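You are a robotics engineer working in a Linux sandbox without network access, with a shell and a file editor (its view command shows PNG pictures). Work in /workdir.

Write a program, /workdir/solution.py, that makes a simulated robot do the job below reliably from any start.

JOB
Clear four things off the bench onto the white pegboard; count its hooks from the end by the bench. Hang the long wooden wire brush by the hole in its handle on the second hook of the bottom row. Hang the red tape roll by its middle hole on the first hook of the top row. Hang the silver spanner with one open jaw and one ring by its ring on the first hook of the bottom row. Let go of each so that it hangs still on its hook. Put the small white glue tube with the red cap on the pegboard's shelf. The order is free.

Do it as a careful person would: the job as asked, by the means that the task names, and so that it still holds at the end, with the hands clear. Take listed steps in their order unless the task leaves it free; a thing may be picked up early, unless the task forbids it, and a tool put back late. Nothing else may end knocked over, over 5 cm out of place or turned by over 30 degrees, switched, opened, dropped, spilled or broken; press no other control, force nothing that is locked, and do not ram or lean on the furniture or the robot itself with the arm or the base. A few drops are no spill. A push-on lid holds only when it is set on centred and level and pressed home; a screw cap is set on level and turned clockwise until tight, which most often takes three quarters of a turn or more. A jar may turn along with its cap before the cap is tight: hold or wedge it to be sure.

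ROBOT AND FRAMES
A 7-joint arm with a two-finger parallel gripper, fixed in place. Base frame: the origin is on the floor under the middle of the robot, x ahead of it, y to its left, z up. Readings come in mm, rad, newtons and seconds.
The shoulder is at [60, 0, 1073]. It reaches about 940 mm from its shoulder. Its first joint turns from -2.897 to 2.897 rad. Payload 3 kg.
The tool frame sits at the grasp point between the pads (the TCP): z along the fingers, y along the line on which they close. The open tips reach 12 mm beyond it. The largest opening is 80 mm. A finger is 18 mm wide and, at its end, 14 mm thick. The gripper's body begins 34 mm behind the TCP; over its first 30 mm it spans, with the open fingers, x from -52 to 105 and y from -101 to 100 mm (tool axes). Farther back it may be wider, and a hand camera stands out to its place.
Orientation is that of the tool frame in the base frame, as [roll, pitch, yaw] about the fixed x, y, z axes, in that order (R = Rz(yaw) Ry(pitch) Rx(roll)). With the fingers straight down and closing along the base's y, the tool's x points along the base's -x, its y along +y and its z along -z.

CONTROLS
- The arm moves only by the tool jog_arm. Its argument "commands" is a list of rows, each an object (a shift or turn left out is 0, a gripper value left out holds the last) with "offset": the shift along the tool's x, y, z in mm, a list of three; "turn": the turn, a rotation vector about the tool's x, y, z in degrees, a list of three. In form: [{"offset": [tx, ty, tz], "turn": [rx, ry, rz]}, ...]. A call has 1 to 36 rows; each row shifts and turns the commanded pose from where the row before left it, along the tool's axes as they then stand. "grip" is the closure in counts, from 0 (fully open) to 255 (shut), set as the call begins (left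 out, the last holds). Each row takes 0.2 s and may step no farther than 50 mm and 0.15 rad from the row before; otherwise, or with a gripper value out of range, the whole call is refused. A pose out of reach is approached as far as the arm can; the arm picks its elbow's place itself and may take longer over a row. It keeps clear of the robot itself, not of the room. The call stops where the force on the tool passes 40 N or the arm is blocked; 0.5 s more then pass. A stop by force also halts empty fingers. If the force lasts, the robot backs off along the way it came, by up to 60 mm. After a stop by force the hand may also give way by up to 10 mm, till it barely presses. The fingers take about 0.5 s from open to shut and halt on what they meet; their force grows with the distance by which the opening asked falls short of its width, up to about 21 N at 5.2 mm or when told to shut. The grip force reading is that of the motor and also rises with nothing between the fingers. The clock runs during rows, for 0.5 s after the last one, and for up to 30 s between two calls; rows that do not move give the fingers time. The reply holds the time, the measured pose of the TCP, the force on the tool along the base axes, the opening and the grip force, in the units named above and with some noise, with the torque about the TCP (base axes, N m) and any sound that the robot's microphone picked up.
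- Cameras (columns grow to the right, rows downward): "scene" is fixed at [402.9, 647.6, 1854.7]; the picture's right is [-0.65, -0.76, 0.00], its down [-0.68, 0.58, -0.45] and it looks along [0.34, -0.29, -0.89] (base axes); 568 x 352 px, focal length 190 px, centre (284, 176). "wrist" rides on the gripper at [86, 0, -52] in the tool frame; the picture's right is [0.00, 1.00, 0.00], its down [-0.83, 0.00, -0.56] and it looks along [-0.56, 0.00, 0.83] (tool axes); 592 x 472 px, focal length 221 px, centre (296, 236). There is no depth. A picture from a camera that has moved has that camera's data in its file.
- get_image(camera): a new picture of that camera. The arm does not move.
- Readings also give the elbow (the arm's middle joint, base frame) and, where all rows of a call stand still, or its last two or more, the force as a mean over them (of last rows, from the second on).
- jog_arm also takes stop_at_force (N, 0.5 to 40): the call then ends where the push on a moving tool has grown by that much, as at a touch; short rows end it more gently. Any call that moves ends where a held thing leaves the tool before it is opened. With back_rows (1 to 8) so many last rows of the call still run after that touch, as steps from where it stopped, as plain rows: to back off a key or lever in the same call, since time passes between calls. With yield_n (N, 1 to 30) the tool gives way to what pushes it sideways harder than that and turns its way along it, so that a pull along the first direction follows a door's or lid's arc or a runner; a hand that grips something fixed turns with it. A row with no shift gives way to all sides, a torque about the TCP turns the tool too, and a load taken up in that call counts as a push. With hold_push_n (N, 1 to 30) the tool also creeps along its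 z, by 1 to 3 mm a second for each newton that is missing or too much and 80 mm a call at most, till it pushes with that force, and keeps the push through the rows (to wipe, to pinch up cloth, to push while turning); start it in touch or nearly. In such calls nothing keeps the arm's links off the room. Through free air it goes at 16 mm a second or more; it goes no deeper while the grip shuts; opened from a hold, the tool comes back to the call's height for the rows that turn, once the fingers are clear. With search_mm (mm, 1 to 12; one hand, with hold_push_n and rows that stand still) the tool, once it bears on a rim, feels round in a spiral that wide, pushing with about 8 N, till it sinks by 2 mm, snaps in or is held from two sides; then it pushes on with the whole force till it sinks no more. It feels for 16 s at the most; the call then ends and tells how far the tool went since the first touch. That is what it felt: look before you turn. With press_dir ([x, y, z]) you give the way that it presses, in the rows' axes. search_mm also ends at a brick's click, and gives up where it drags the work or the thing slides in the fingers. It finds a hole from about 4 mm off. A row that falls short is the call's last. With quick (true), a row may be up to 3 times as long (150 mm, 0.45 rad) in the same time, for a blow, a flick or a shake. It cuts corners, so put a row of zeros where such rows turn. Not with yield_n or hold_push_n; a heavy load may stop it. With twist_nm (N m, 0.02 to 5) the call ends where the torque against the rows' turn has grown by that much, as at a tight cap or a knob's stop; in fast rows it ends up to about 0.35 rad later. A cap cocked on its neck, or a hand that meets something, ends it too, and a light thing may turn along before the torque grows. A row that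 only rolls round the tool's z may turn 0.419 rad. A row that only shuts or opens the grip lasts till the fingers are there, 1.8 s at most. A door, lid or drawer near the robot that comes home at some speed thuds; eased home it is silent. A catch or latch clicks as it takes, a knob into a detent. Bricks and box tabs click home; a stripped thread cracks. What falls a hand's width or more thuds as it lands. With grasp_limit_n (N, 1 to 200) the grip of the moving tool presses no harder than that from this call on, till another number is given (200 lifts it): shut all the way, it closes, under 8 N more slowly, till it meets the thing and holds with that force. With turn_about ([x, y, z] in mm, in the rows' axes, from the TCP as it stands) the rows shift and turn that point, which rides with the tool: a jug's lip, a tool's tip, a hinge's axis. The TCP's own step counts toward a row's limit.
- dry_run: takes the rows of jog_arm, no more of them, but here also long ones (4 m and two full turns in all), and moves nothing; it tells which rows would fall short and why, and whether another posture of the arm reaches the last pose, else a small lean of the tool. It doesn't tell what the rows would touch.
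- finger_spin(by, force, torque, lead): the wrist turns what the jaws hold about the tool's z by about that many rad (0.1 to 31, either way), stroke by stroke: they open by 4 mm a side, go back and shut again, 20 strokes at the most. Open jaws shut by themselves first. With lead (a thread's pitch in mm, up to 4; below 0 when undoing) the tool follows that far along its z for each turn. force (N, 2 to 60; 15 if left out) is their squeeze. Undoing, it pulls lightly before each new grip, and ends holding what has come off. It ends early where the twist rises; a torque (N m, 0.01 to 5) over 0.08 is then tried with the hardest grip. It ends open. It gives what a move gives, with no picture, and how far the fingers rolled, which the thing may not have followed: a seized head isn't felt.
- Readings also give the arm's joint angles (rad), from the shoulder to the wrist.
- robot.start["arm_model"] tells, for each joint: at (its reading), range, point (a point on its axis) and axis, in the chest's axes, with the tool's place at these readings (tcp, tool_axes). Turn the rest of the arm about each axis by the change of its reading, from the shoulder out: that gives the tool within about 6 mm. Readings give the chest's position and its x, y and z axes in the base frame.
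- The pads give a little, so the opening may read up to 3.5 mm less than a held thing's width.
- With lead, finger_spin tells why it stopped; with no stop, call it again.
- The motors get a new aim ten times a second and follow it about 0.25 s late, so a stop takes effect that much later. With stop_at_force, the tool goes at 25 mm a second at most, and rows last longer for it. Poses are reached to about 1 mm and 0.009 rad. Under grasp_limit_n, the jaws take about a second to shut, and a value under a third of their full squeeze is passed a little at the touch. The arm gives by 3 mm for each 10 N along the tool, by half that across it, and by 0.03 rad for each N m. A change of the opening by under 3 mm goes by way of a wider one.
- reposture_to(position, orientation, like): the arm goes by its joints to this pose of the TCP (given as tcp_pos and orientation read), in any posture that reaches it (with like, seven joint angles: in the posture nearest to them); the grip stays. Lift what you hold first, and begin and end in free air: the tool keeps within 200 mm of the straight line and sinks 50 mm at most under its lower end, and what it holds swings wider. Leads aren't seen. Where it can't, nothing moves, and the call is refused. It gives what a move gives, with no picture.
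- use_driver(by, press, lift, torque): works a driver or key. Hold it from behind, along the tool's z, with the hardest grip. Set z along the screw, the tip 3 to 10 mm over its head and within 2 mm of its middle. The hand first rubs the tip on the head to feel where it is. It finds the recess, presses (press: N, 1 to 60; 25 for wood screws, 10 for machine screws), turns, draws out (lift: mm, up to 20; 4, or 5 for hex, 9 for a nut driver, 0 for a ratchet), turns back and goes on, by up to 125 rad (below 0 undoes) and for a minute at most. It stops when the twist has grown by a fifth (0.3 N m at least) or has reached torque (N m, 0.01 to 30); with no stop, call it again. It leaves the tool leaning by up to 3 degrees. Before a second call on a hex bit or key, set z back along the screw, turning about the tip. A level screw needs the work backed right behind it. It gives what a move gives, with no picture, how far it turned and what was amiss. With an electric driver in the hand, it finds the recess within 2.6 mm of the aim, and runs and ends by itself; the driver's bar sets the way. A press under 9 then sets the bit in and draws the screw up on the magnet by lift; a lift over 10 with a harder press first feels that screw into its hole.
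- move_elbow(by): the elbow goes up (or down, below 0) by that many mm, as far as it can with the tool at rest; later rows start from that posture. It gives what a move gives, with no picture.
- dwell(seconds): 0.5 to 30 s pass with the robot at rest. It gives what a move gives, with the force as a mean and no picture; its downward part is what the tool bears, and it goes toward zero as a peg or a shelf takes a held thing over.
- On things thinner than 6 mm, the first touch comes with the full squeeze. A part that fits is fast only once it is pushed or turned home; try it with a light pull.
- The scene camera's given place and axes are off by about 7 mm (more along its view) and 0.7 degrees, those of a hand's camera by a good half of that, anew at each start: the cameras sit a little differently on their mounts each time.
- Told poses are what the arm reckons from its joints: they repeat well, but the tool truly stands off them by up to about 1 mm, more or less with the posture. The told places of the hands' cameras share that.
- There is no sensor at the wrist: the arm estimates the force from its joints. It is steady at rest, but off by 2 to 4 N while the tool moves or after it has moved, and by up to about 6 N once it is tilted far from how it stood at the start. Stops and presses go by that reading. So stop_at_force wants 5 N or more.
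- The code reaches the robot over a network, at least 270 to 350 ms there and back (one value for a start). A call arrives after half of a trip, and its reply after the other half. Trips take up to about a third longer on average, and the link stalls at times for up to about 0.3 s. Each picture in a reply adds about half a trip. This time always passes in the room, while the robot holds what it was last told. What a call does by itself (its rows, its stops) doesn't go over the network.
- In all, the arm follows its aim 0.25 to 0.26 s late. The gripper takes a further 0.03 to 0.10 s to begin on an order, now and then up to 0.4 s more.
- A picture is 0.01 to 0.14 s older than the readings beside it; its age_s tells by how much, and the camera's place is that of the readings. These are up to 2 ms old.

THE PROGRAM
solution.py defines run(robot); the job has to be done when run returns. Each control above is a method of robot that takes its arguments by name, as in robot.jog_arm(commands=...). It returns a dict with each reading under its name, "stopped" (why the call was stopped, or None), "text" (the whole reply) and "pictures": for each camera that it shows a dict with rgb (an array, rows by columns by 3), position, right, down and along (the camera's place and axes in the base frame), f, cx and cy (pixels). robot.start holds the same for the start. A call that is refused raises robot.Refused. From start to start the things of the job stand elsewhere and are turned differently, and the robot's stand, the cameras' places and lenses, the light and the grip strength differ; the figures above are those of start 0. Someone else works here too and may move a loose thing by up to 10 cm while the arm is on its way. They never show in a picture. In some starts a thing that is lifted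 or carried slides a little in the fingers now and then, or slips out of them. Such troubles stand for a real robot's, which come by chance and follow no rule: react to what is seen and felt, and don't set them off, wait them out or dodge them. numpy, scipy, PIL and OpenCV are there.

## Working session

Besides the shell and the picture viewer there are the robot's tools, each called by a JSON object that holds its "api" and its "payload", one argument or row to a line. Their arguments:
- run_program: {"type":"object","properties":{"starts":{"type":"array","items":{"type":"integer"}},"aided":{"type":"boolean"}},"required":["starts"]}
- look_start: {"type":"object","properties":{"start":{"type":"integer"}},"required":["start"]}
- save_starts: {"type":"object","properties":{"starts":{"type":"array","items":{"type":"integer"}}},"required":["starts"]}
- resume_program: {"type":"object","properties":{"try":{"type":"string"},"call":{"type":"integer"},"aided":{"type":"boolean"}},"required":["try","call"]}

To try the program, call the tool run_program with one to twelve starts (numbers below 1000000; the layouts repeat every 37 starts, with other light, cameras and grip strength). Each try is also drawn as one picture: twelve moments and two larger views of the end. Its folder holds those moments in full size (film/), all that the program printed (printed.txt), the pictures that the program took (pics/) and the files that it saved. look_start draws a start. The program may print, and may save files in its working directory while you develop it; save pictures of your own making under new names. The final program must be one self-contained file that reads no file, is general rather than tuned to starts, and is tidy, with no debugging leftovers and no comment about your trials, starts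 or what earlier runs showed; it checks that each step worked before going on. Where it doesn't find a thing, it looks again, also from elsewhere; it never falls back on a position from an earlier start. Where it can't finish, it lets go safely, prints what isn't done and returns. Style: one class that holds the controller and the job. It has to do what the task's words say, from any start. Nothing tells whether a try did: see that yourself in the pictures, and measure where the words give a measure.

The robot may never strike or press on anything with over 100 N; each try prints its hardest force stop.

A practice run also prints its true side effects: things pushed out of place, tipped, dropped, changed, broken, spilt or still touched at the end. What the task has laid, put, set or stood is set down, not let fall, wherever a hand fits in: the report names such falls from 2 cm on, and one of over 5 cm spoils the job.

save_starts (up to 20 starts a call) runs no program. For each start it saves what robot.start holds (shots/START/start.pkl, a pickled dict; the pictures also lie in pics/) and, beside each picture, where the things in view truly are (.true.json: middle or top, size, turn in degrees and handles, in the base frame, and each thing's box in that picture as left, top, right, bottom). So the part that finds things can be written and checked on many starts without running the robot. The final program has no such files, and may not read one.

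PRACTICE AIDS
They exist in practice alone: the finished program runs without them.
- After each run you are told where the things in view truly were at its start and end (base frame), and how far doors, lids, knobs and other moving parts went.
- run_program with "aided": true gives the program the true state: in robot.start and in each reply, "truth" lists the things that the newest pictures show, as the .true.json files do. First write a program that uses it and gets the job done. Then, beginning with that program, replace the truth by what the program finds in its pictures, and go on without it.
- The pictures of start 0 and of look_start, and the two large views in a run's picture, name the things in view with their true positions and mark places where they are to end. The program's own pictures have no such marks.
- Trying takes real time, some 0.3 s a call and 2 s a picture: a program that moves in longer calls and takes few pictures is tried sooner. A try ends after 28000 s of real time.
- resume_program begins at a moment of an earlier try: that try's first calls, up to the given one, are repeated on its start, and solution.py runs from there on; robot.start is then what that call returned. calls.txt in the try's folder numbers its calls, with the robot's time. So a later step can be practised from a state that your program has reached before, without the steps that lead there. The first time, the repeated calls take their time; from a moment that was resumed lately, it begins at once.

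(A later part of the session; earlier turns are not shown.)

```bash
cd /workdir && sed -n 1,480p solution.py
```

```text
"""Clears a wire brush, a tape roll, a spanner and a glue tube from the bench onto the pegboard.

Lengths are in mm, poses are 4 x 4 matrices. Once the pegboard is found, all poses are in the
room frame: x into the board from its face, y towards the bench from its last column of holes,
z up from the floor.
"""
from collections import namedtuple
from contextlib import suppress
from itertools import islice, product
from operator import itemgetter

import cv2
import numpy as np
from scipy import ndimage
from scipy.interpolate import PchipInterpolator
from scipy.optimize import least_squares
from scipy.spatial import cKDTree
from scipy.spatial.transform import Rotation

X, Y, Z = np.eye(3)


# ---------------------------------------------------------------- geometry

def norm(v):
    return np.sqrt(np.einsum("...i,...i", v, v))


def unit(v):
    return v / np.maximum(norm(v), 1e-9)[..., None]


def frame(axes=np.eye(3), origin=(0, 0, 0)):
    pose = np.eye(4)
    pose[:3, :3], pose[:3, 3] = axes, origin
    return pose


def shift(x=0, y=0, z=0):
    return frame(origin=(x, y, z))


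def turn(axis, degrees):
    return frame(Rotation.from_rotvec(axis * np.radians(degrees)).as_matrix())


def twist(v):
    """The pose made of a shift and a rotation vector."""
    return frame(cv2.Rodrigues(np.array(v[3:], float))[0], v[:3])


def inverse(pose):
    return frame(pose[:3, :3].T, -pose[:3, 3] @ pose[:3, :3])


def between(a, b):
    """The shift and rotation vector, in the axes of a, that lead from a to b."""
    step = inverse(a) @ b
    return np.r_[step[:3, 3], Rotation.from_matrix(step[:3, :3]).as_rotvec()]


def distance(a, b):
    """How far two poses are apart; a rad counts as 100 mm."""
    return norm(between(a, b) * (1, 1, 1, 100, 100, 100))


def carry(pose, points):
    return np.asarray(points) @ pose[:3, :3].T + pose[:3, 3]


def heading(v):
    return np.degrees(np.arctan2(v[1], v[0]))


def roll_pitch_yaw(pose):
    yaw = heading(pose[:3, 0])
    rest = turn(Z, -yaw) @ pose
    return np.radians([-heading(rest[1, 1:]), -heading(rest[::2, 0]), yaw])


def subdivide(start, poses, step, angle):
    """The poses along straight legs through the given ones, at most step mm and angle rad apart."""
    path = []
    for goal in poses:
        leg = between(start, goal)
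        count = max(1, int(np.ceil(max(norm(leg[:3]) / step, norm(leg[3:]) / angle))))
        path += [start @ twist(leg * (i + 1) / count) for i in range(count)]
        start = goal
    return path


def segment_distance(points, a, b):
    points, way = points - a, np.subtract(b, a)
    return norm(points - np.clip(points @ way / max(way @ way, 1e-9), 0, 1)[..., None] * way)


def box_distance(points, low, high):
    outside = np.maximum(np.subtract(low, points), np.subtract(points, high))
    deepest = np.maximum(np.maximum(outside[..., 0], outside[..., 1]), outside[..., 2])
    return norm(np.maximum(outside, 0)) + np.minimum(deepest, 0)


def beads(rods):
    """Spheres (x, y, z, radius) that fill the rods; a rod is two ends and a radius."""
    return np.concatenate([np.linspace([*a, r], [*b, r], int(0.7 * norm(np.subtract(a, b)) / r) + 2)
                           for a, b, r in rods])


def carry_beads(poses, spheres):
    """The spheres at each of many poses."""
    poses = np.asarray(poses)
    placed = np.tile(spheres, (len(poses), 1, 1))
    placed[..., :3] = spheres[:, :3] @ poses[:, :3, :3].transpose(0, 2, 1) + poses[:, None, :3, 3]
    return placed


def carry_rods(pose, rods):
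    return [(carry(pose, a), carry(pose, b), r) for a, b, r in rods]


def clearance(spheres, boxes=(), rods=()):
    """For each set of spheres, its smallest gap to the boxes and rods."""
    centres, gap = spheres[..., :3], np.inf
    for low, high in boxes:
        gap = np.minimum(gap, box_distance(centres, low, high))
    for a, b, radius in rods:
        gap = np.minimum(gap, segment_distance(centres, a, b) - radius)
    return (gap - spheres[..., 3]).min(-1)


def looking(eye, target, up=Z):
    """The pose of a camera at eye that looks at target."""
    along = unit(np.subtract(target, eye))
    right = unit(np.cross(along, up))
    return frame(np.c_[right, np.cross(along, right), along], eye)


FINGERS_DOWN = turn(X, 180)


def facing(dip, roll=0):
    """The tool pointing along x, dipped by so many degrees; with no roll, the camera is on top."""
    return turn(Y, dip - 90) @ FINGERS_DOWN @ turn(Z, roll)


# ---------------------------------------------------------------- pictures

Picture = namedtuple("Picture", "rgb pose f centre free")   # free: pixels that the hand doesn't hide


def told_pose(shot):
    return frame(Rotation.from_matrix(np.c_[shot["right"], shot["down"], shot["along"]]).as_matrix(), shot["position"])


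def project(picture, points):
    local = carry(inverse(picture.pose), points)
    return local[..., :2] / np.maximum(local[..., 2:], 1) * picture.f + picture.centre


def rays(picture, pixels):
    flat = (pixels - picture.centre) / picture.f
    return np.concatenate([flat, np.ones_like(flat[..., :1])], -1) @ picture.pose[:3, :3].T


def sample(image, pixels, method=cv2.INTER_LINEAR):
    """The image's values at a two-dimensional array of pixels; zero outside of it."""
    return cv2.remap(image, np.clip(pixels, -9, 9999).astype(np.float32), None, method)


def in_view(picture, pixels):
    return sample(picture.free, pixels, cv2.INTER_NEAREST) > 0


def blur(image, sigma):
    return cv2.GaussianBlur(image.astype(np.float32), (0, 0), sigma)


def edge_normals(picture, points, tangents):
    pixels = project(picture, points)
    return pixels, unit(project(picture, points + 0.1 * tangents) - pixels)[..., ::-1] * (1, -1)


def nearest_edges(picture, pixels, normals, reach):
    """For each pixel, how far along its normal the likeliest edge lies, and that edge's contrast."""
    offsets = np.arange(-2.5 * reach - 1, 2.5 * reach + 1.01, 0.25)
    line = pixels[:, None] + normals[:, None] * offsets[:, None]
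    along = normals[:, None, ::-1] * (1, -1)
    profile = sum(sample(picture.rgb, line + k * along, cv2.INTER_CUBIC) for k in (-1.5, 0, 1.5)) / 3
    slope, offsets = norm(profile[:, 4:] - profile[:, :-4]), offsets[3:-3]
    before, here, after = slope[:, :-2], slope[:, 1:-1], slope[:, 2:]
    peaks = here * (here >= before) * (here > after)
    best = np.arange(len(pixels)), (np.sqrt(peaks) * np.exp(-0.5 * (offsets / reach) ** 2)).argmax(1)
    fine = 0.125 * (after - before)[best] / np.maximum((2 * here - before - after)[best], 1e-3)
    return offsets[best[1]] + np.clip(fine, -0.2, 0.2), peaks[best]


def outline_in_view(picture, outline, pose):
    """The points of a shape's outline that a picture can show, their pixels and the normals there."""
    points, tangents = outline(carry(inverse(pose), picture.pose[:3, 3]))
    pixels, normals = edge_normals(picture, carry(pose, points), tangents @ pose[:3, :3].T)
    seen = in_view(picture, pixels[None])[0]
    return points[seen], pixels[seen], normals[seen]


def fit_outline(picture, outline, pose, prior, spread, reaches):
    """Moves a shape till its outline lies on the picture's edges.

    spread tells how far each of the pose's six freedoms may be from the prior pose. Gives the pose
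    and the share of the outline that lies on an edge.
    """
    share, expected = 0, len(outline_in_view(picture, outline, prior)[0])
    for reach in reaches:
        points, pixels, normals = outline_in_view(picture, outline, pose)
        if len(points) < 12:
            return pose, 0
        offset, contrast = nearest_edges(picture, pixels, normals, reach)
        trust = np.minimum(contrast / 10, 1)
        moves = [project(picture, carry(pose @ twist(v), points)) - pixels for v in np.eye(6) * 1e-4]
        jacobian = (np.array(moves) * normals).sum(-1).T / 1e-4
        stiffness, strain, step = np.diag(1 / np.square(spread)), between(prior, pose), np.zeros(6)
        for scale in np.geomspace(reach, 0.4 * reach, 5):
            weighted = jacobian.T * trust / (1 + ((offset - jacobian @ step) / scale) ** 2) ** 2
            step = np.linalg.solve(weighted @ jacobian + stiffness, weighted @ offset - stiffness @ strain)
        pose = pose @ twist(step)
        share = trust @ np.exp(-0.5 * ((offset - jacobian @ step) / 0.8) ** 2) / max(len(points), expected)
    return pose, share


def best_fit(picture, outlines, guesses, spread):
    """Fits each shape from each of several guesses, of which the first is the likeliest, and keeps the best fit."""
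    options = product(outlines, guesses, ((10, 6, 4, 3, 2, 1.5), (3, 2, 1.5, 1.5)))
    return max((fit_outline(picture, outline, guess, guesses[0], spread, reaches)
                for outline, guess, reaches in options), key=itemgetter(1))


# ---------------------------------------------------------------- shapes
# A shape is a function that gives the points and tangents of its outline as seen from an eye.
# A thing's frame has its origin on the bench under its middle, z up and x towards its hole or cap.

def loft(x, half_width, half_height, middle, power=2.0):
    """A smooth body along x with superelliptic cross-sections."""
    angle = np.linspace(0, 2 * np.pi, 41) + 0.01
    radius = (abs(np.cos(angle)) ** power + abs(np.sin(angle)) ** power) ** (-1 / power)
    mesh = np.stack([np.outer(x, np.ones(41)), np.outer(half_width, radius * np.cos(angle)),
                     middle[:, None] + np.outer(half_height, radius * np.sin(angle))], -1)
    normals = unit(np.cross(np.gradient(mesh, axis=1), np.gradient(mesh, axis=0))).reshape(-1, 3)
    index, mesh = np.arange(len(normals)).reshape(len(x), -1), mesh.reshape(-1, 3)
    a = np.r_[index[:, :-1].ravel(), index[:-1, ::3].ravel()]
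    b = np.r_[index[:, 1:].ravel(), index[1:, ::3].ravel()]

    def outline(eye):
        facing = ((eye - mesh) * normals).sum(1)
        crossing = facing[a] * facing[b] < 0
        i, j = a[crossing], b[crossing]
        t = (facing[i] / (facing[i] - facing[j]))[:, None]
        points = mesh[i] * (1 - t) + mesh[j] * t
        return points, unit(np.cross(normals[i] * (1 - t) + normals[j] * t, eye - points))
    return outline


def wall(corners, top, foot=None):
    """An upright wall along a line of corners, with the material on its left."""
    corners = np.asarray(corners, float)
    run = np.r_[0, np.cumsum(norm(np.diff(corners, axis=0)))]
    line = np.c_[[np.interp(np.arange(0.5, run[-1], 1.5), run, c) for c in corners.T]].T
    line = np.c_[line, np.zeros(len(line))]
    tangents = unit(np.gradient(line, axis=0))

    def outline(eye):
        if foot is None:
            return line + top * Z, tangents
        shown = (unit(eye - line) * np.cross(tangents, Z)).sum(1) > 0.15
        return np.r_[line + top * Z, line[shown] + foot * Z], np.r_[tangents, tangents[shown]]
    return outline


def arc(x, y, radius, start=0, end=360):
    angle = np.radians(np.linspace(start, end, 40))
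    return np.c_[x + radius * np.cos(angle), y + radius * np.sin(angle)]


def joined(*shapes):
    return lambda eye: tuple(np.concatenate(part) for part in zip(*(shape(eye) for shape in shapes)))


def brush_wood():
    end = np.cos(np.linspace(0.3, np.pi / 2, 7))
    x = np.r_[-119 - 15.5 * end, np.arange(-114, -30, 4), np.arange(-30, 121, 2), 122.5 + 13 * end[::-1]]
    taper = (1 - end ** 1.68) ** (1 / 1.68)
    taper = np.r_[taper, np.ones(len(x) - 14), taper[::-1]]
    width = PchipInterpolator([-115, -60, -12, -2, 6, 14, 22, 40, 70, 100, 122],
                              [15.05, 15.2, 15, 13.35, 11, 9.8, 9.4, 9.73, 10.63, 11.6, 12.1])
    return loft(x, width(np.clip(x, -115, 122)) * taper,
                np.interp(x, [-10, 20, 70, 122], [8.5, 7.9, 7.3, 7.2]) * taper,
                np.interp(x, [-135, -10, 20, 70, 135], [28.5, 28.7, 30.1, 31.3, 33.3]), 3.2)


def spanner_shape():
    x = np.linspace(-59, 65, 60)
    width = np.interp(x, [-60, -50, -40, 0, 30, 55, 66], [9.2, 7.8, 7.1, 6.2, 6, 6.1, 7.1])
    return joined(loft(x, width, np.full(60, 2), np.linspace(3.2, 4.4, 60), 3),
                  wall(arc(76.2, 0, 10.85, -135, 135), 8.1, 0.5), wall(arc(76.2, 0, 10.15), 8.8),
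                  wall(arc(76.2, 0, 7.3, 360, 0), 8.8),
                  wall(arc(-72.3, 0, 14.6, 45, 130), 6.2, 0), wall(arc(-72.3, 0, 14.6, -130, -45), 6.2, 0))


def tube_shapes():
    """The tube lying flat, and lying with its crimp upright."""
    x = np.r_[-35.2, -35.15, np.arange(-35, 35.1, 1), 35.8, 35.95, 36]
    stations = [-35.2, -35, 19, 21, 22, 35, 35.8, 36]
    broad = np.interp(x, stations, [0.5, 10.8, 8.7, 7.5, 8.2, 8, 7.5, 0.5])
    narrow = np.interp(x, stations, [0.1, 0.6, 8.6, 7.5, 8.2, 8, 7.5, 0.5])
    return [loft(x, broad, narrow, 6.4 + 0.16 * x), loft(x, narrow, broad, np.full(len(x), 10.4))]


def tape_shape():
    return joined(wall(arc(0, 0, 27.8), 18, 0), wall(arc(0, 0, 20.3, 360, 0), 18))


def standing_tape_shape():
    x = np.r_[-9.1, -9, np.arange(-8.5, 9), 9, 9.1]
    radius = np.interp(abs(x), [8.5, 9, 9.1], [27.8, 27.3, 20])
    return loft(x, radius, radius, np.full(len(x), 27.8))


# ---------------------------------------------------------------- the arm

Arm = namedtuple("Arm", "base points axes at limits tool")

# The links behind joints 3 to 6 as rods, from the shoulder, with all joints at zero.
LINK_RODS = {
    2: [((0, 0, 120), (0, 0, 256), 58), ((82, 10, 316), (82, 60, 316), 55)],
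    3: [((82, -10, 316), (82, -60, 316), 55), ((0, 0, 376), (0, 0, 420), 57)],
    4: [((0, 0, 470), (0, 20, 500), 57), ((0, 65, 535), (0, 95, 650), 36), ((0, -5, 700), (0, 82, 700), 52)],
    5: [((-88, 0, 640), (-88, 0, 725), 50)],
}
# The palm, the camera and the wrist in the tool frame.
HAND_RODS = ([((x, -91, z), (x, 91, z), 12) for x, z in ((-6, -46), (6, -46), (-13, -90), (13, -90))]
             + [((x, -16, z), (x, 16, z), 12) for x, z in ((94, -64), (72, -70), (95, -90), (55, -95))]
             + [((0, -80, -68), (0, 80, -68), 23), ((-42, 0, -54), (-42, 0, -100), 12),
                ((0, 0, -120), (0, 0, -150), 46), ((40, 0, -123), (68, 0, -123), 21)])
# The camera pole, its head and the robot's column in the base frame.
STAND_RODS = [((-150, 178, 700), (-150, 178, 1560), 25), ((-150, 148, 1530), (-150, 208, 1530), 70),
              ((40, 0, 0), (40, 0, 890), 90)]


def finger_rods(opening):
    tip, root = opening / 2 + 7, opening / 2 + 17
    return [rod for side in (-1, 1) for rod in [((0, side * (tip + 3), -8), (0, side * root, -30), 11)]
            + [((x, side * tip, 6), (x, side * tip, -4), 7) for x in (-4, 4)]]


def arm_from(readings):
    model = readings["arm_model"]
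    chest = frame(np.transpose(readings["chest axes"]), readings["chest position"])
    tool = frame(Rotation.from_matrix(np.transpose(model["tool_axes"])).as_matrix(), model["tcp"])
    limits = np.array(model["range"])
    limits[1:3] = (-1.55, 1.7), (-1.7, 1.7)     # keeps the elbow up
    return Arm(np.eye(4), carry(chest, model["point"]), unit(model["axis"] @ chest[:3, :3].T),
               np.array(model["at"]), limits, chest @ tool)


def link_moves(arm, postures):
    """For each posture, how each link is moved from where the arm model has it."""
    screws = np.zeros((7, 4, 4))
    screws[:, :3, :3] = np.cross(np.eye(3), arm.axes[:, None])
    screws[:, :3, 3] = np.cross(arm.points, arm.axes)
    angle = (postures - arm.at)[..., None, None]
    moves = np.eye(4) + np.sin(angle) * screws + (1 - np.cos(angle)) * (screws @ screws)
    for k in range(7):
        moves[:, k] = (moves[:, k - 1] if k else arm.base) @ moves[:, k]
    return moves


def tool_poses(arm, postures):
    return link_moves(arm, postures)[:, 6] @ arm.tool


def link_beads(arm, postures):
    upright = link_moves(arm._replace(base=np.eye(4)), np.zeros((1, 7)))[0]
    moves = link_moves(arm, postures)
    return np.concatenate([carry_beads(moves[:, k] @ inverse(upright[k]) @ shift(*arm.points[1]), beads(rods))
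                           for k, rods in LINK_RODS.items()], axis=1)


def reach(arm, postures, pose, rounds):
    """Bends each posture towards a tool pose. Gives the postures and which of them got there."""
    for _ in range(rounds):
        moves = link_moves(arm, postures)
        tools = moves[:, 6] @ arm.tool
        miss = np.c_[(pose[:3, 3] - tools[:, :3, 3]) / 1000,
                     Rotation.from_matrix(pose[:3, :3] @ tools[:, :3, :3].transpose(0, 2, 1)).as_rotvec()]
        axes = np.einsum("nkij,kj->nki", moves[..., :3, :3], arm.axes)
        points = np.einsum("nkij,kj->nki", moves[..., :3, :3], arm.points) + moves[..., :3, 3]
        jacobian = np.concatenate([np.cross(axes, tools[:, None, :3, 3] - points) / 1000, axes], -1)
        damped = jacobian.transpose(0, 2, 1) @ jacobian + 1e-4 * np.eye(6)
        step = (jacobian @ np.linalg.solve(damped, miss[..., None]))[..., 0]
        postures = np.clip(postures + step / np.maximum(1, abs(step).max(1, keepdims=True) / 0.4), *arm.limits.T)
    return postures, norm(miss) < 1e-3


def stages(arm, route, stride):
    """The postures along a route, about as far apart as the tool's stride allows."""
    postures = []
    for a, b in zip(route, route[1:]):
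        length = norm(np.diff(tool_poses(arm, np.linspace(a, b, 8))[:, :3, 3], axis=0)).sum()
        postures += list(np.linspace(a, b, int(max(norm(b - a) / 0.8, length / stride)) + 2)[1:])
    return np.array(postures)


def joint_slack(arm, postures):
    """How far each posture is from a joint's limit or a stretched elbow, in rad."""
    slack = np.minimum(postures - arm.limits[:, 0], arm.limits[:, 1] - postures).min(1)
    return np.minimum(slack, postures[:, 3] - 0.6)


# ---------------------------------------------------------------- the pegboard

PITCH = 25.4
BENCH_TOP, SHELF_TOP = 820, 1108
BENCH = ((-2000, 124, 0), (20, 1000, BENCH_TOP))
SHELF = ((-100, -712, 1090), (0, -178, SHELF_TOP))
HOOK_SPACE = ((-135, -730, 1280), (0, -40, 1560))
FIXED_BOXES = [
    ((20, -2000, 0), (200, 2000, 2500)),            # wall
    ((0, -730, 1000), (20, 13, 1612)),              # board
    ((-135, -730, 1490), (0, -430, 1560)),          # far hooks, top row
    ((-135, -730, 1285), (0, -570, 1350)),          # far hooks, bottom row
    ((-101, -712, 1090), (-96, -178, 1122)),        # the shelf's lip
    ((-2000, 500, 0), (20, 1000, 870)),             # gear at the back of the bench
    ((-2000, 600, 0), (20, 1000, 2500)),            # taller gear and the wall lamp
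]
GOOSENECK = [(-307, 459, 830), (-298, 456, 884), (-278, 453, 905), (-187, 436, 965), (-95, 445, 1018), (-60, 467, 1094)]
MAGNIFIER_RODS = [((-355, 470, 830), (-305, 455, 830), 28), ((-60, 505, 1149), (-60, 505, 1149), 70),
                  *((a, b, 17) for a, b in zip(GOOSENECK, GOOSENECK[1:]))]
# The tool's y, z, yaw, dip and roll for the pictures of the board.
BOARD_VIEWS = [(-200, 1470, 0, 30, 180), (-370, 1440, 30, 28, 170), (-10, 1420, -25, 34, 200),
               (-130, 1460, -28, 0, 290), (20, 1520, -25, 0, 345), (-190, 1530, 5, -5, 0),
               (-230, 1380, 0, 0, 0), (0, 1370, -20, 5, 0)]


def dark_dots(picture):
    """The middles of small dark spots on a light ground."""
    grey = picture.rgb.mean(2)
    ground = blur(cv2.morphologyEx(grey, cv2.MORPH_CLOSE, np.ones((17, 17))), 2)
    dark = (1 - grey / np.maximum(ground, 1)) * (ground > 60)
    count, labels, stats, _ = cv2.connectedComponentsWithStats((dark > 0.2).astype(np.uint8))
    dots = np.reshape(ndimage.center_of_mass(dark - 0.17, labels, np.arange(1, count)), (-1, 2))[:, ::-1]
    sides, area = stats[1:, 2:4], stats[1:, 4]
    hidden = ndimage.minimum(picture.free, labels, np.arange(1, count)) == 0
    return dots[(area >= 2) & (area > 0.4 * sides.prod(1)) & (sides.max(1) < np.minimum(18, 3 * sides.min(1) + 1))
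                & ~hidden]


def on_board(picture, pixels):
    """The y and z at which the pixels' rays meet the board's plane."""
    eye, sight = picture.pose[:3, 3], rays(picture, pixels)
    return (eye - sight * eye[0] / np.maximum(sight[..., :1], 0.05))[..., 1:]


def solid_cells(cells):
    """Which lattice cells belong to the largest closed patch."""
    index = tuple((cells - cells.min(0)).astype(int).T)
    taken = np.zeros(np.max(index, 1) + 1, bool)
    taken[index] = True
    patches = ndimage.label(ndimage.binary_opening(taken, np.ones((2, 3))))[0][index]
    return (patches > 0) & (patches == np.bincount(patches, patches > 0).argmax())


def rough_board(picture):
    """From a picture posed in the base frame: the base's x, y and yaw in the room, and the height of a row of holes."""
    dots, best = dark_dots(picture), (0,)
    block = np.array(list(product((-1, 0, 1), repeat=2)))
    for yaw in np.arange(-70, 71, 4) - heading(picture.pose[:3, 2]):
        sight = carry(turn(Z, yaw), rays(picture, dots))
        ahead = sight[:, 0] > 0.3
        if ahead.sum() > 40:
            flat = sight[ahead, 1:] / sight[ahead, :1]
            tree = cKDTree(flat)
            spacing = np.median(tree.query(flat, 3)[0][:, 2])
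```

```bash
cd /workdir && sed -n 480,930p solution.py
```

```text
            spacing = np.median(tree.query(flat, 3)[0][:, 2])
            misfit = tree.query(flat[:, None] + block * spacing)[0].max(1) / spacing
            score = np.maximum(0.2 - misfit, 0).sum()
            if score > best[0]:
                best = score, yaw, PITCH / spacing, dots[ahead], flat / spacing, misfit.argmin()
    if best[0] < 1:
        return None
    _, yaw, distance, dots, places, seed = best
    places = places - places[seed]
    for radius in (1.5, 2.5, 4, 6, 9, 14, 22, 50):
        cells = places.round()
        good = (abs(places - cells).max(1) < 0.2) & (norm(cells) <= radius)
        if good.sum() < 7:
            return None
        places = cv2.perspectiveTransform(dots[None], cv2.findHomography(dots[good], cells[good])[0])[0]
    good[good] = solid_cells(cells[good])
    if good.sum() < 50:
        return None
    dots, cells = dots[good], cells[good] - (cells[good, 0].max(), 0)
    eye = carry(turn(Z, yaw), picture.pose[:3, 3])
    return least_squares(lambda v: hole_errors(picture, v, dots, cells), [-distance - eye[0], 0, yaw, eye[2]]).x


def base_in_room(placing):
    return shift(*placing[:2]) @ turn(Z, placing[2])


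def hole_errors(picture, placing, dots, cells):
    holes = np.c_[np.zeros(len(cells)), cells * PITCH + (0, placing[3])]
    return (project(picture._replace(pose=base_in_room(placing) @ picture.pose), holes) - dots).ravel()


def match_holes(picture, row_height):
    """The dots of a picture that are holes of the board, and their columns and rows."""
    dots = dark_dots(picture)
    spots = on_board(picture, dots)
    places = (spots - (0, row_height)) / PITCH
    nearest = places[np.argsort(norm(spots - picture.pose[1:3, 3]))[:120]]
    places -= np.angle(np.exp(2j * np.pi * nearest).sum(0)) / (2 * np.pi)
    good = abs(places - places.round()).max(1) < 0.2
    if good.any():
        good[good] = solid_cells(places[good].round())
    return dots[good], places[good].round()


def calibrate(pictures, placing):
    """Refines the placing together with the camera's error on its mount.

    As one hole looks like the next, all pictures but the first may slide along the board in the early rounds.
    """
    def errors(v):
        slides = loose * np.r_[0, 0, v[10:]].reshape(-1, 2)
        return np.concatenate([hole_errors(picture._replace(pose=picture.pose @ twist(v[4:10])), v, dots, cells + slide)
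                               for picture, (dots, cells), slide in zip(pictures, matches, slides)]
                              + [v[4:7] / (5, 5, 15), v[7:10] / 0.01, v[10:]])

    values = np.r_[placing, np.zeros(4 + 2 * len(pictures))]
    for loose in (1, 1, 0, 0):
        matches = [match_holes(picture._replace(pose=base_in_room(values) @ picture.pose @ twist(values[4:10])),
                               values[3]) for picture in pictures]
        for loss in ("linear", "soft_l1"):
            values = least_squares(errors, values, loss=loss, x_scale="jac").x
    misfit = np.median(abs(errors(values)))
    values[1] -= PITCH * max(cells[:, 0].max(initial=-99) for _, cells in matches)
    return values[:4], twist(values[4:10]), misfit


# A hook's prong leaves the board a little under a row of holes, rises gently and ends in a steep tip.
Prong = namedtuple("Prong", "y z length")
PRONG_DROP, PRONG_RADIUS, TIP_LENGTH = 20.75, 2.2, 19.3
TIP_RUNS = np.linspace(2, TIP_LENGTH - 1, 16)
SHANK_WAY, TIP_WAY = carry(turn(Y, 4), -X), carry(turn(Y, 66.3), -X)


def on_prongs(prongs, runs):
    """The points that lie so many mm from the tip along each prong."""
    prongs, past_bend = np.asarray(prongs)[..., None, :], np.asarray(runs, float)[:, None] - TIP_LENGTH
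    return (prongs[..., :1] * Y + prongs[..., 1:2] * Z + (prongs[..., 2:] - np.maximum(past_bend, 0)) * SHANK_WAY
            - np.minimum(past_bend, 0) * TIP_WAY)


def without_holes(picture, row_height):
    pixels = np.stack(np.meshgrid(*map(np.arange, picture.free.shape[::-1])), -1)
    places = (on_board(picture, pixels) - (0, row_height)) / PITCH
    holes = cv2.dilate((norm(places - places.round()) < 0.13).astype(np.uint8), np.ones((3, 3)))
    return picture._replace(free=picture.free * (1 - holes))


def wire_evidence(pictures, lines):
    """From 0 to 1, how plainly the pictures show a dark wire along each straight line of points."""
    total = count = 0
    for picture in pictures:
        shade, sight = np.log(picture.rgb.mean(2) + 5), lines - picture.pose[:3, 3]
        aside = unit(np.cross(sight, lines[:, -1:] - lines[:, :1]))
        aside *= PRONG_RADIUS + 1.3 * norm(sight)[..., None] / picture.f
        pixels = [project(picture, lines + side * aside) for side in (-1, 0, 1)]
        left, middle, right = (sample(shade, p) for p in pixels)
        seen = np.all([in_view(picture, p) for p in pixels], axis=0)
        total += (np.tanh((np.minimum(left, right) - middle) / 0.15) * seen).mean(1)
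        count += seen.mean(1)
    return total / np.maximum(count, 2)


def measure_prong(pictures, y, z):
    """The prong that best fits the pictures where a wire leaves the board at y and z."""
    column = PITCH * round(y / PITCH)
    options = np.array([(column if abs(y - column) < 3 else y, z, length) for length in np.arange(35, 140, 0.25)])
    evidence = wire_evidence(pictures, on_prongs(options, TIP_RUNS))
    return Prong(*options[ndimage.gaussian_filter1d(evidence, 4).argmax()])


def find_hooks(pictures, row_height):
    """The bottom row and the top row of hooks, each from the bench's end on. A hook is a list of prongs."""
    plain = [without_holes(picture, row_height) for picture in pictures]
    rows, across = [], np.arange(0, -420, -0.7)
    for z in np.arange(row_height % PITCH + 46 * PITCH, 1600, PITCH) - PRONG_DROP:
        stubs = on_prongs([(y, z, 46) for y in across], TIP_LENGTH + np.linspace(0, 32, 24))
        shanks = ndimage.gaussian_filter1d(wire_evidence(plain, stubs), 1)
        hooks, weight = [], 0
        for peak in np.flatnonzero((shanks > 0.12) & (shanks == ndimage.maximum_filter1d(shanks, 35))):
            prong = measure_prong(pictures, across[peak], z)
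            evidence = shanks[peak] + wire_evidence(plain, on_prongs([prong], TIP_RUNS))[0]
            if evidence > 0.62:
                if not hooks or hooks[-1][-1].y - prong.y > 35:
                    hooks.append([])
                hooks[-1].append(prong)
                weight += evidence
        rows.append((weight, z, hooks if weight > 2 else []))
    return [hooks for _, _, hooks in sorted(sorted(rows)[-2:], key=lambda row: row[1])]


# ---------------------------------------------------------------- the things

# outlines: its shape in each way that it can lie; rods: the room that it takes up;
# strokes: its look from above, by colour; level: the height of that look;
# width: its size between the fingers; tips: how far over the bench the fingertips take it;
# hole: the frame of its hole, z through it; play: how far it sinks from the end of its way till it bears;
# grips: the grips that suit its place on the board, best first; tops: where a fingertip can press to drag it.
Thing = namedtuple("Thing", "name outlines rods strokes level width tips hole play grips tops")
# x: where along the thing; yaw: 0 has the camera towards its hole or cap; lean: above 0 lifts the camera;
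# deep: the fingers reach down past the bench's edge.
Grip = namedtuple("Grip", "x yaw lean deep", defaults=[False])

BRUSH = Thing(
    "wire brush", [joined(brush_wood(), wall(arc(123.6, 0, 4.25, 360, 0), 40))],
    rods=[((-118, 0, 19), (-15, 0, 19), 19), ((-15, 0, 29), (124, 0, 31), 12)],
    strokes={"pale": [((-120, 0), (-12, 0), 14), ((-12, 0), (70, 0), 9), ((70, 0), (124, 0), 11)]},
    level=33, width=30, tips=12, hole=shift(123.6, 0, 33) @ FINGERS_DOWN, play=1,
    grips=[Grip(-33, 0, lean) for lean in (0, 8, -6)], tops=[(x, 0, 37) for x in (-60, -30, -105)])
SPANNER = Thing(
    "spanner", [spanner_shape()],
    rods=[((-65, 0, 0), (80, 0, 1), 8), ((-72, 0, -3), (-72, 0, -3), 16)],
    strokes={"grey": [((-62, 0), (64, 0), 6)] + [stroke for y in (-1, 1) for stroke in (
        ((-80, 10 * y), (-56, 5 * y), 4), ((70, 7 * y), (82, 7 * y), 2))]},
    level=5, width=12, tips=0.8, hole=shift(76.2, 0, 4.5) @ FINGERS_DOWN, play=5,
    grips=[Grip(x, 0, lean, deep=True) for lean in (0, 10) for x in (22, 27, 32, 38)],
    tops=[(x, 0, 6.5) for x in (0, -35, 35, -60, 65)])
TAPE = Thing(
    "tape roll", [tape_shape()],
    rods=[((0, 0, 0), (0, 0, 0), 31)],
    strokes={"red": [(a, b, 3) for a, b in zip(arc(0, 0, 24), arc(0, 0, 24)[1:])]},
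    level=16, width=55, tips=2, hole=shift(0, 0, 9) @ FINGERS_DOWN, play=7,
    grips=[Grip(0, yaw, lean) for lean in (0, -15, 15) for yaw in range(0, 360, 15)],
    tops=[(x, y, 18) for x, y in arc(0, 0, 24)[1::3]])
TUBE = Thing(
    "glue tube", tube_shapes(),
    rods=[((-26, 0, 0), (27, 0, 9), 11)],
    strokes={"grey": [((-26, 0), (12, 0), 9)], "red": [((28, 0), (29, 0), 7)]},
    level=8, width=19, tips=1.5, hole=frame(), play=16,
    grips=[Grip(9, yaw, lean) for lean in (-15, -25) for yaw in (0, 180)],
    tops=[(0, 0, 15), (-20, 0, 11), (27, 0, 19)])
STANDING_TAPE = TAPE._replace(outlines=[standing_tape_shape()], strokes={"red": [((0, -20), (0, 20), 10)]}, level=38)

THINGS = {thing.name: thing for thing in (TUBE, TAPE, BRUSH, SPANNER)}

# The tool's x, y and yaw for the pictures of the bench, and for a second look.
BENCH_VIEWS = [[(-190, 250, -90), (-410, 250, -90), (-630, 250, -90)],
               [(-780, 330, -70), (-530, 330, -110), (-330, 260, -150), (-170, 160, -110)]]
PLAN_STEP = 2
PLAN = np.stack(np.meshgrid(np.arange(-1000, 30, PLAN_STEP), np.arange(40, 600, PLAN_STEP), BENCH_TOP), -1)[:, :, 0]
BARE_BENCH = (BENCH[0], (BENCH[1][0], 476, BENCH_TOP))
OPEN_BENCH = np.array([-380, 240, BENCH_TOP])
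# How freely the pose of a thing is fitted.
LYING, ABOUT_FLAT = (30, 30, 0.01, 1e-4, 1e-4, 0.3), (30, 30, 0.3, 0.005, 0.005, 0.3)
PROPPED_UP, GRIPPED, HANGING = (5, 5, 3, 0.1, 0.1, 0.1), (6, 0.5, 3, 0.02, 0.2, 0.02), (8, 8, 8, 0.2, 0.2, 0.2)


def colour_maps(pictures, level):
    """The bench as from straight above: for each colour, 1 where it shows, -1 where it doesn't and 0 where unknown."""
    totals, weights = np.zeros((2, 3, *PLAN.shape[:2]), np.float32)
    for picture in pictures:
        points, eye = PLAN + level * Z, picture.pose[:3, 3]
        pixels = project(picture, points)
        behind = eye + (points - eye) * (eye[2] - BENCH_TOP) / (eye[2] - BENCH_TOP - level)
        seen = in_view(picture, pixels)
        bench = seen & (box_distance(behind - 5 * Z, *BARE_BENCH) < -4)
        if bench.sum() < 500:
            continue
        shade = np.log(sample(picture.rgb, pixels) + 10)
        tint = shade - np.median(shade[bench], axis=0)
        red = np.clip((tint[..., 0] - tint[..., 1] - 0.15) / 0.2, 0, 1)
        coolness = tint[..., 2] - tint[..., 0]
        ground = cv2.medianBlur(np.clip(128 + 200 * tint[..., 1] * bench, 0, 255).astype(np.uint8), 51)
        pale = np.clip((tint[..., 1] - (ground / 200 - 0.64) - 0.04) / 0.12, 0, 1)
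        pale *= np.clip((0.4 - coolness) / 0.15, 0, 1)
        weight = np.array([seen, bench, seen]) * unit(eye - points)[..., 2] ** 6
        totals += weight * (2 * np.array([red, np.clip((coolness - 0.12) / 0.2, 0, 1), pale]) - 1)
        weights += weight
    return dict(zip(("red", "grey", "pale"), totals / (weights + 1e-4)))


def match_map(thing, maps, yaw):
    """Up to 1, how well the thing, turned by yaw, matches the colour maps at each place."""
    half, matches = int(max(norm(np.array(rod[:2])).max() + rod[2] for rod in thing.rods) / PLAN_STEP) + 8, []
    for colour, strokes in thing.strokes.items():
        inside = np.zeros((2 * half + 1, 2 * half + 1), np.uint8)
        for a, b, radius in strokes:
            ends = (np.array([a, b]) @ turn(Z, yaw)[:2, :2].T / PLAN_STEP + half).round().astype(int)
            cv2.line(inside, *ends.tolist(), 1, max(1, int(2 * radius / PLAN_STEP) - 1))
        away = cv2.distanceTransform(1 - inside, cv2.DIST_L2, 3)
        around = (away > 1.5) & (away < 5.5)
        stencil = inside / inside.sum() - around / around.sum()
        matches.append(cv2.filter2D(maps[colour], -1, stencil.astype(np.float32) / 2, borderType=cv2.BORDER_CONSTANT))
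    return np.min(matches, axis=0) * (box_distance(PLAN, *BARE_BENCH) < 10)


def spot(thing, pictures):
    """The pose of a thing on the bench, or None if the pictures don't show it."""
    maps, peaks = colour_maps(pictures, thing.level), []
    for yaw in range(0, 360, 4):
        match = match_map(thing, maps, yaw)
        peaks.append((match.max(), shift(*PLAN.reshape(-1, 3)[match.argmax()]) @ turn(Z, yaw)))
    best = max(peaks, key=itemgetter(0))
    turned_round = max((peak for peak in peaks if peak[1][:3, 0] @ best[1][:3, 0] < -0.98), key=itemgetter(0))
    rim = carry(best[1], thing.outlines[0](1e4 * Z)[0])
    picture = max(pictures, key=lambda p: in_view(p, project(p, rim)[None])[0] @ unit(p.pose[:3, 3] - rim)[:, 2])
    fits = [(match, *best_fit(picture, thing.outlines, [pose @ shift(x) for x in (0, -8, 8)], LYING))
            for match, pose in (best, turned_round)]
    match, pose, share = max(fits, key=lambda fit: 3 * fit[0] + fit[2])
    return pose if match > 0.3 and match + share > 0.95 else None


def grip_pose(thing, grip):
    """The tool in the thing's frame."""
    lean = np.radians(grip.lean)
    height = 2 if grip.deep else thing.tips + 12.3 * np.cos(lean) + 9 * abs(np.sin(lean))
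    return shift(grip.x, 0, height) @ turn(Z, grip.yaw) @ FINGERS_DOWN @ turn(Y, grip.lean)


def held_pose(thing, grip):
    """The thing in the tool frame. The round tape roll counts as unturned in any grip."""
    return inverse(grip_pose(thing, grip._replace(yaw=0) if thing is TAPE else grip))


def sliding_grips(thing):
    """All grips that will do to slide a thing over the bench, best first."""
    middle, length = -8 if thing is SPANNER else thing.grips[0].x, beads(thing.rods)[:, 0].max()
    grips = {Grip(middle + x * length, yaw, lean) for x, yaw, lean in product(
        (0, -0.25, 0.25, -0.45, 0.5, 0.75), {grip.yaw for grip in thing.grips} | {180}, (0, -15, -28, 20, 35))}
    return sorted(grips, key=lambda grip: (abs(grip.x - middle) / 3 + abs(grip.lean) / 2, grip))


def pressing_poses(point):
    """The tool's poses and openings that put the tips of the shut fingers, or of one open finger, on a point."""
    for lean, side, towards in product((-15, -30, 55), (0, -1, 1), (270, 245, 295, 220, 320, 195, 345, 175)):
        tool = shift(*point) @ turn(Z, towards + 180 * (lean > 0)) @ FINGERS_DOWN @ turn(Y, lean)
        yield tool @ shift(8 * np.sign(lean), 46 * side, -12), 80 * abs(side)


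def open_places(place):
    """Places in the open middle of the bench, the ones nearest to a given pose first."""
    places = [shift(x, y, BENCH_TOP) @ turn(Z, heading(place[:3, 0]) + yaw)
              for x, y, yaw in product(range(-640, -150, 60), range(190, 400, 50), range(-150, 181, 30))]
    return sorted(places, key=lambda other: distance(place, other))


# Places at which the spanner's ring end juts out over the bench's edge, while its weight stays on the bench.
EDGE_PLACES = [shift(x, BENCH[0][1] + 17, BENCH_TOP) @ turn(Z, -90) for x in range(-200, -600, -60)]


# A way lists the poses of a thing from free air to just over its place on the board.

def threading_way(thing, prong, past_bend, steepest, flattest, roll):
    """The hole slides down the prong's tip, tilts round the bend and goes on along the shank."""
    way = []
    for run in (-24, -10, -3, 5, 12, 15, 17, 19, 21, 23, TIP_LENGTH + past_bend):
        before, here, after = on_prongs(prong, [run - 7, run, run + 7])
        dip = np.clip(-heading((after - before)[::2]), flattest, steepest)
        rise = shift(np.interp(run, (15, 19), (0, 0.8)))
        way.append(shift(*(before + 2 * here + after) / 4) @ facing(dip, roll) @ rise @ inverse(thing.hole))
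    return [shift(-70) @ way[0]] + way


def ways_to_board(thing, prong):
    """The ways that a thing can take to its place, best first."""
    if thing is BRUSH:
        return [threading_way(thing, prong, 6, 62, 21.5, roll) for roll in (0, -12, 12, -22, 22)]
    if thing is SPANNER:
        return [threading_way(thing, prong, 16, 45, dip, roll) for dip, roll in ((0, 0), (10, 0), (20, 0), (20, -15))]
    if thing is TAPE:
        tip = on_prongs(prong, [0])[0]
        return [[shift(*tip) @ shift(x, 0, z) @ facing(0, roll) @ inverse(thing.hole)
                 for x, z in ((-90, -9), (-25, -9), (2, -9), (22, -18), (31, -28))] for roll in (0, 180, 90, -90)]
    return [[shift(x - 50, -470, SHELF_TOP + z) @ turn(Z, yaw) for x, z in ((-130, 70), (0, 45), (0, 16))]
            for yaw in (0, 180)]


# ---------------------------------------------------------------- the controller and the job

HOVER = shift(z=-95)                                # the tool drawn back along its fingers
SPARE = 18                                          # how much wider than a thing the fingers open
# How a way to the board is shifted, attempt by attempt.
HOOK_NUDGES = [(0, 0, 0), (0, 0, 0), (-2, 0, -1), (2, 0, 1), (0, 2, 0), (0, -2, 0)]
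SHELF_NUDGES = [(0, 0, 0), (7, 0, 0), (-6, 0, 0), (13, 0, 2), (0, 0, -6), (3, 0, 7), (3, 0, 14)]
SLIPS = np.array([shift(x, 0, z) @ turn(Y, tilt)    # how a thing may have moved in the fingers
                  for x, z, tilt in product((0, -5, 5, -11, 11), (0, 5, -3), (0, -8, 8, -18, 18))])
OVERVIEW = shift(-220, -250, 1420) @ facing(42, 180)


class Setback(Exception):
    """A step that didn't work."""


class NoWay(Setback):
    """A move that the arm can't make."""


class PegboardJob:
    def __init__(self, robot):
        self.robot = robot
        self.random = np.random.default_rng(0)
        self.arm = arm_from(robot.start)
        self.read(robot.start)
        self.mount = inverse(self.tool) @ told_pose(robot.start["pictures"]["wrist"])
        self.aim = self.tool                        # the commanded pose, from which the next rows count
        self.boxes, self.rods = [], []              # the furniture
        self.prongs = {}                            # by thing: the prong that it belongs on
        self.lying = {}                             # by thing: its pose on the bench
        self.placed = {}                            # by thing: its pose on the board
        self.tries = dict.fromkeys(THINGS, 0)       # by thing: how often the hand went for it
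        self.misses = []                            # the poses that the tool went for in vain since its last grip
        self.leeway = 0                             # how far plans may cut into the room of other lying things
        self.thing, self.held = None, None          # what the fingers hold, and its pose in the tool frame

    # ------------------------------------------------------------ moving

    def read(self, reply):
        axes = Rotation.from_euler("xyz", reply["orientation"]).as_matrix()
        self.tool = self.arm.base @ frame(axes, reply["tcp_pos"])
        self.force = self.arm.base[:3, :3] @ reply["contact_force"]
        self.posture = np.array(reply["joint angles"])
        self.opening = reply["width"]
        return reply["stopped"]

    def jog(self, *poses, step=25, angle=0.1, **options):
        """Moves the tool in straight legs through the poses. Gives why it was stopped, or None."""
        start = self.aim if distance(self.aim, self.tool) < 4 else self.tool
        path, self.aim = [start, *subdivide(start, poses, step, angle)], poses[-1]
        rows = [{"offset": leg[:3].tolist(), "turn": np.degrees(leg[3:]).tolist()}
                for leg in map(between, path, path[1:])]
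        for first in range(0, len(rows), 36):
            stopped = self.read(self.robot.jog_arm(commands=rows[first:first + 36], **options))
            if stopped:
                self.aim = self.tool
                return stopped
        return None

    def move(self, *poses, **options):
        """A jog that has to arrive."""
        stopped = self.jog(*poses, **options)
        if stopped or norm(between(self.tool, poses[-1])[:3]) > 8:
            raise Setback(stopped or "the arm fell short")

    def set_opening(self, opening):
        grip = int(np.clip(round(255 * (1 - opening / 80)), 0, 255))
        for _ in range(3):      # a stop halts the fingers
            if not self.read(self.robot.jog_arm(commands=[{"offset": [0, 0, 0]}] * 4, grip=grip)):
                return

    def holding(self):
        return self.thing is not None and self.opening > self.thing.width / 4

    def check_grip(self):
        if not self.holding():
            raise Setback(f"the {self.thing.name} slipped out of the fingers")

    def gap(self, spheres, rods=(), but=None):
        """The gaps between sets of spheres and the room. For the hand at work on a thing, name it as but:
        that leaves out the thing and what it may rest on."""
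        boxes = self.boxes + ([] if but else [BENCH, SHELF])
        things = [(a, b, radius - self.leeway * (name in self.lying))
                  for name, pose in {**self.lying, **self.placed}.items() if THINGS[name] is not but
                  for a, b, radius in carry_rods(pose, THINGS[name].rods)]
        return clearance(spheres, boxes, [*self.rods, *things, *rods])

    def hand_gap(self, thing, opening, *poses):
        """The smallest gap that the hand has on straight legs through the poses while at work on a thing."""
        poses = [poses[0], *subdivide(poses[0], poses[1:], 15, 0.15)]
        body, fingers = (carry_beads(poses, beads(rods)) for rods in (HAND_RODS, finger_rods(opening)))
        return min(self.gap(np.hstack([body, fingers]), but=thing).min(), clearance(body, [BENCH, SHELF]).min())

    def thing_gaps(self, thing, places):
        return self.gap(carry_beads(places, beads(thing.rods)), but=thing)

    def posture_for(self, *poses, least_ease=0.1):
        """The best posture in which to begin straight legs through the poses, or None."""
        seeds = self.random.uniform(*self.arm.limits.T, (150, 7))
        seeds[:, 3], seeds[0] = 2, self.posture
        postures, there = reach(self.arm, seeds, poses[0], 30)
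        first, ease = postures, there.astype(float)
        for pose in subdivide(poses[0], poses, 40, 0.15):
            first, postures, ease = (kept[ease > least_ease] for kept in (first, postures, ease))
            if not len(first):
                return None
            postures, there = reach(self.arm, postures, pose, 4)
            ease = np.min([ease * there, joint_slack(self.arm, postures) / 0.4,
                           self.gap(link_beads(self.arm, postures)) / 70], axis=0)
        elbow = (link_moves(self.arm, first)[:, 3] @ np.r_[self.arm.points[3], 1])[:, 2]
        merit = np.where(ease > least_ease, ease + elbow / 1000 - 0.08 * norm(first - self.posture), -np.inf)
        return first[merit.argmax()] if ease.max() > least_ease else None

    def route_gaps(self, postures):
        """The gaps of the links to the room, of the hand to room and trunk, and of the hand to the upper arm."""
        links = link_beads(self.arm, postures)
        load = carry_rods(self.held, self.thing.rods) if self.thing else []
        hand = carry_beads(tool_poses(self.arm, postures), beads(HAND_RODS + finger_rods(self.opening) + load))
        shoulder = carry(self.arm.base, self.arm.points[1])
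        trunk = [(shoulder - 300 * Z, shoulder, 100)]
        upper_arm = (norm(hand[:, :, None, :3] - links[:, None, :3, :3]) - hand[..., 3:] - 60).min((1, 2))
        return np.array([self.gap(links), self.gap(hand, rods=trunk), upper_arm])

    def route_to(self, posture, detour):
        """Postures that lead clear of everything to the given one, on as short a way as is found.
        With detour, the way is drawn aside at random by about that many rad."""
        straight = np.linspace(self.posture, posture, 4)
        wanted = straight + np.outer((0, 1, 1, 0), detour * self.random.normal(size=7))
        routes = wanted[None].copy()
        for count in range(12):
            routes[:, 1:3] = np.clip(routes[:, 1:3], *(self.arm.limits + (0.15, -0.15)).T)
            postures = np.linspace(routes[:, :-1], routes[:, 1:], 12, axis=2).reshape(len(routes), -1, 7)
            gaps = self.route_gaps(postures.reshape(-1, 7)).reshape(3, len(routes), -1)
            attainable = np.minimum(*(gaps[..., [end]] - 8 + 50 * norm(postures - postures[0, end]) for end in (0, -1)))
            lack = np.maximum(np.minimum(attainable, 45) - gaps, 0)
            best = (norm(routes - wanted).sum(1) + lack.max((0, 2)) + lack.mean(2).sum(0)).argmin()
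            route = routes[best]
            if count % 4 == 0 and not lack[:, best].any():
                break
            routes = wanted + (route - wanted) * np.minimum(self.random.uniform(0.5, 1.5, (30, 1, 1)), 1)
            nudges = self.random.normal(size=(30, 1, 7)) + 0.5 * self.random.normal(size=(30, 2, 7))
            routes[:, 1:3] += np.geomspace(0.02, 0.2 + 0.03 * count, 30)[:, None, None] * nudges
            routes[0] = route
```

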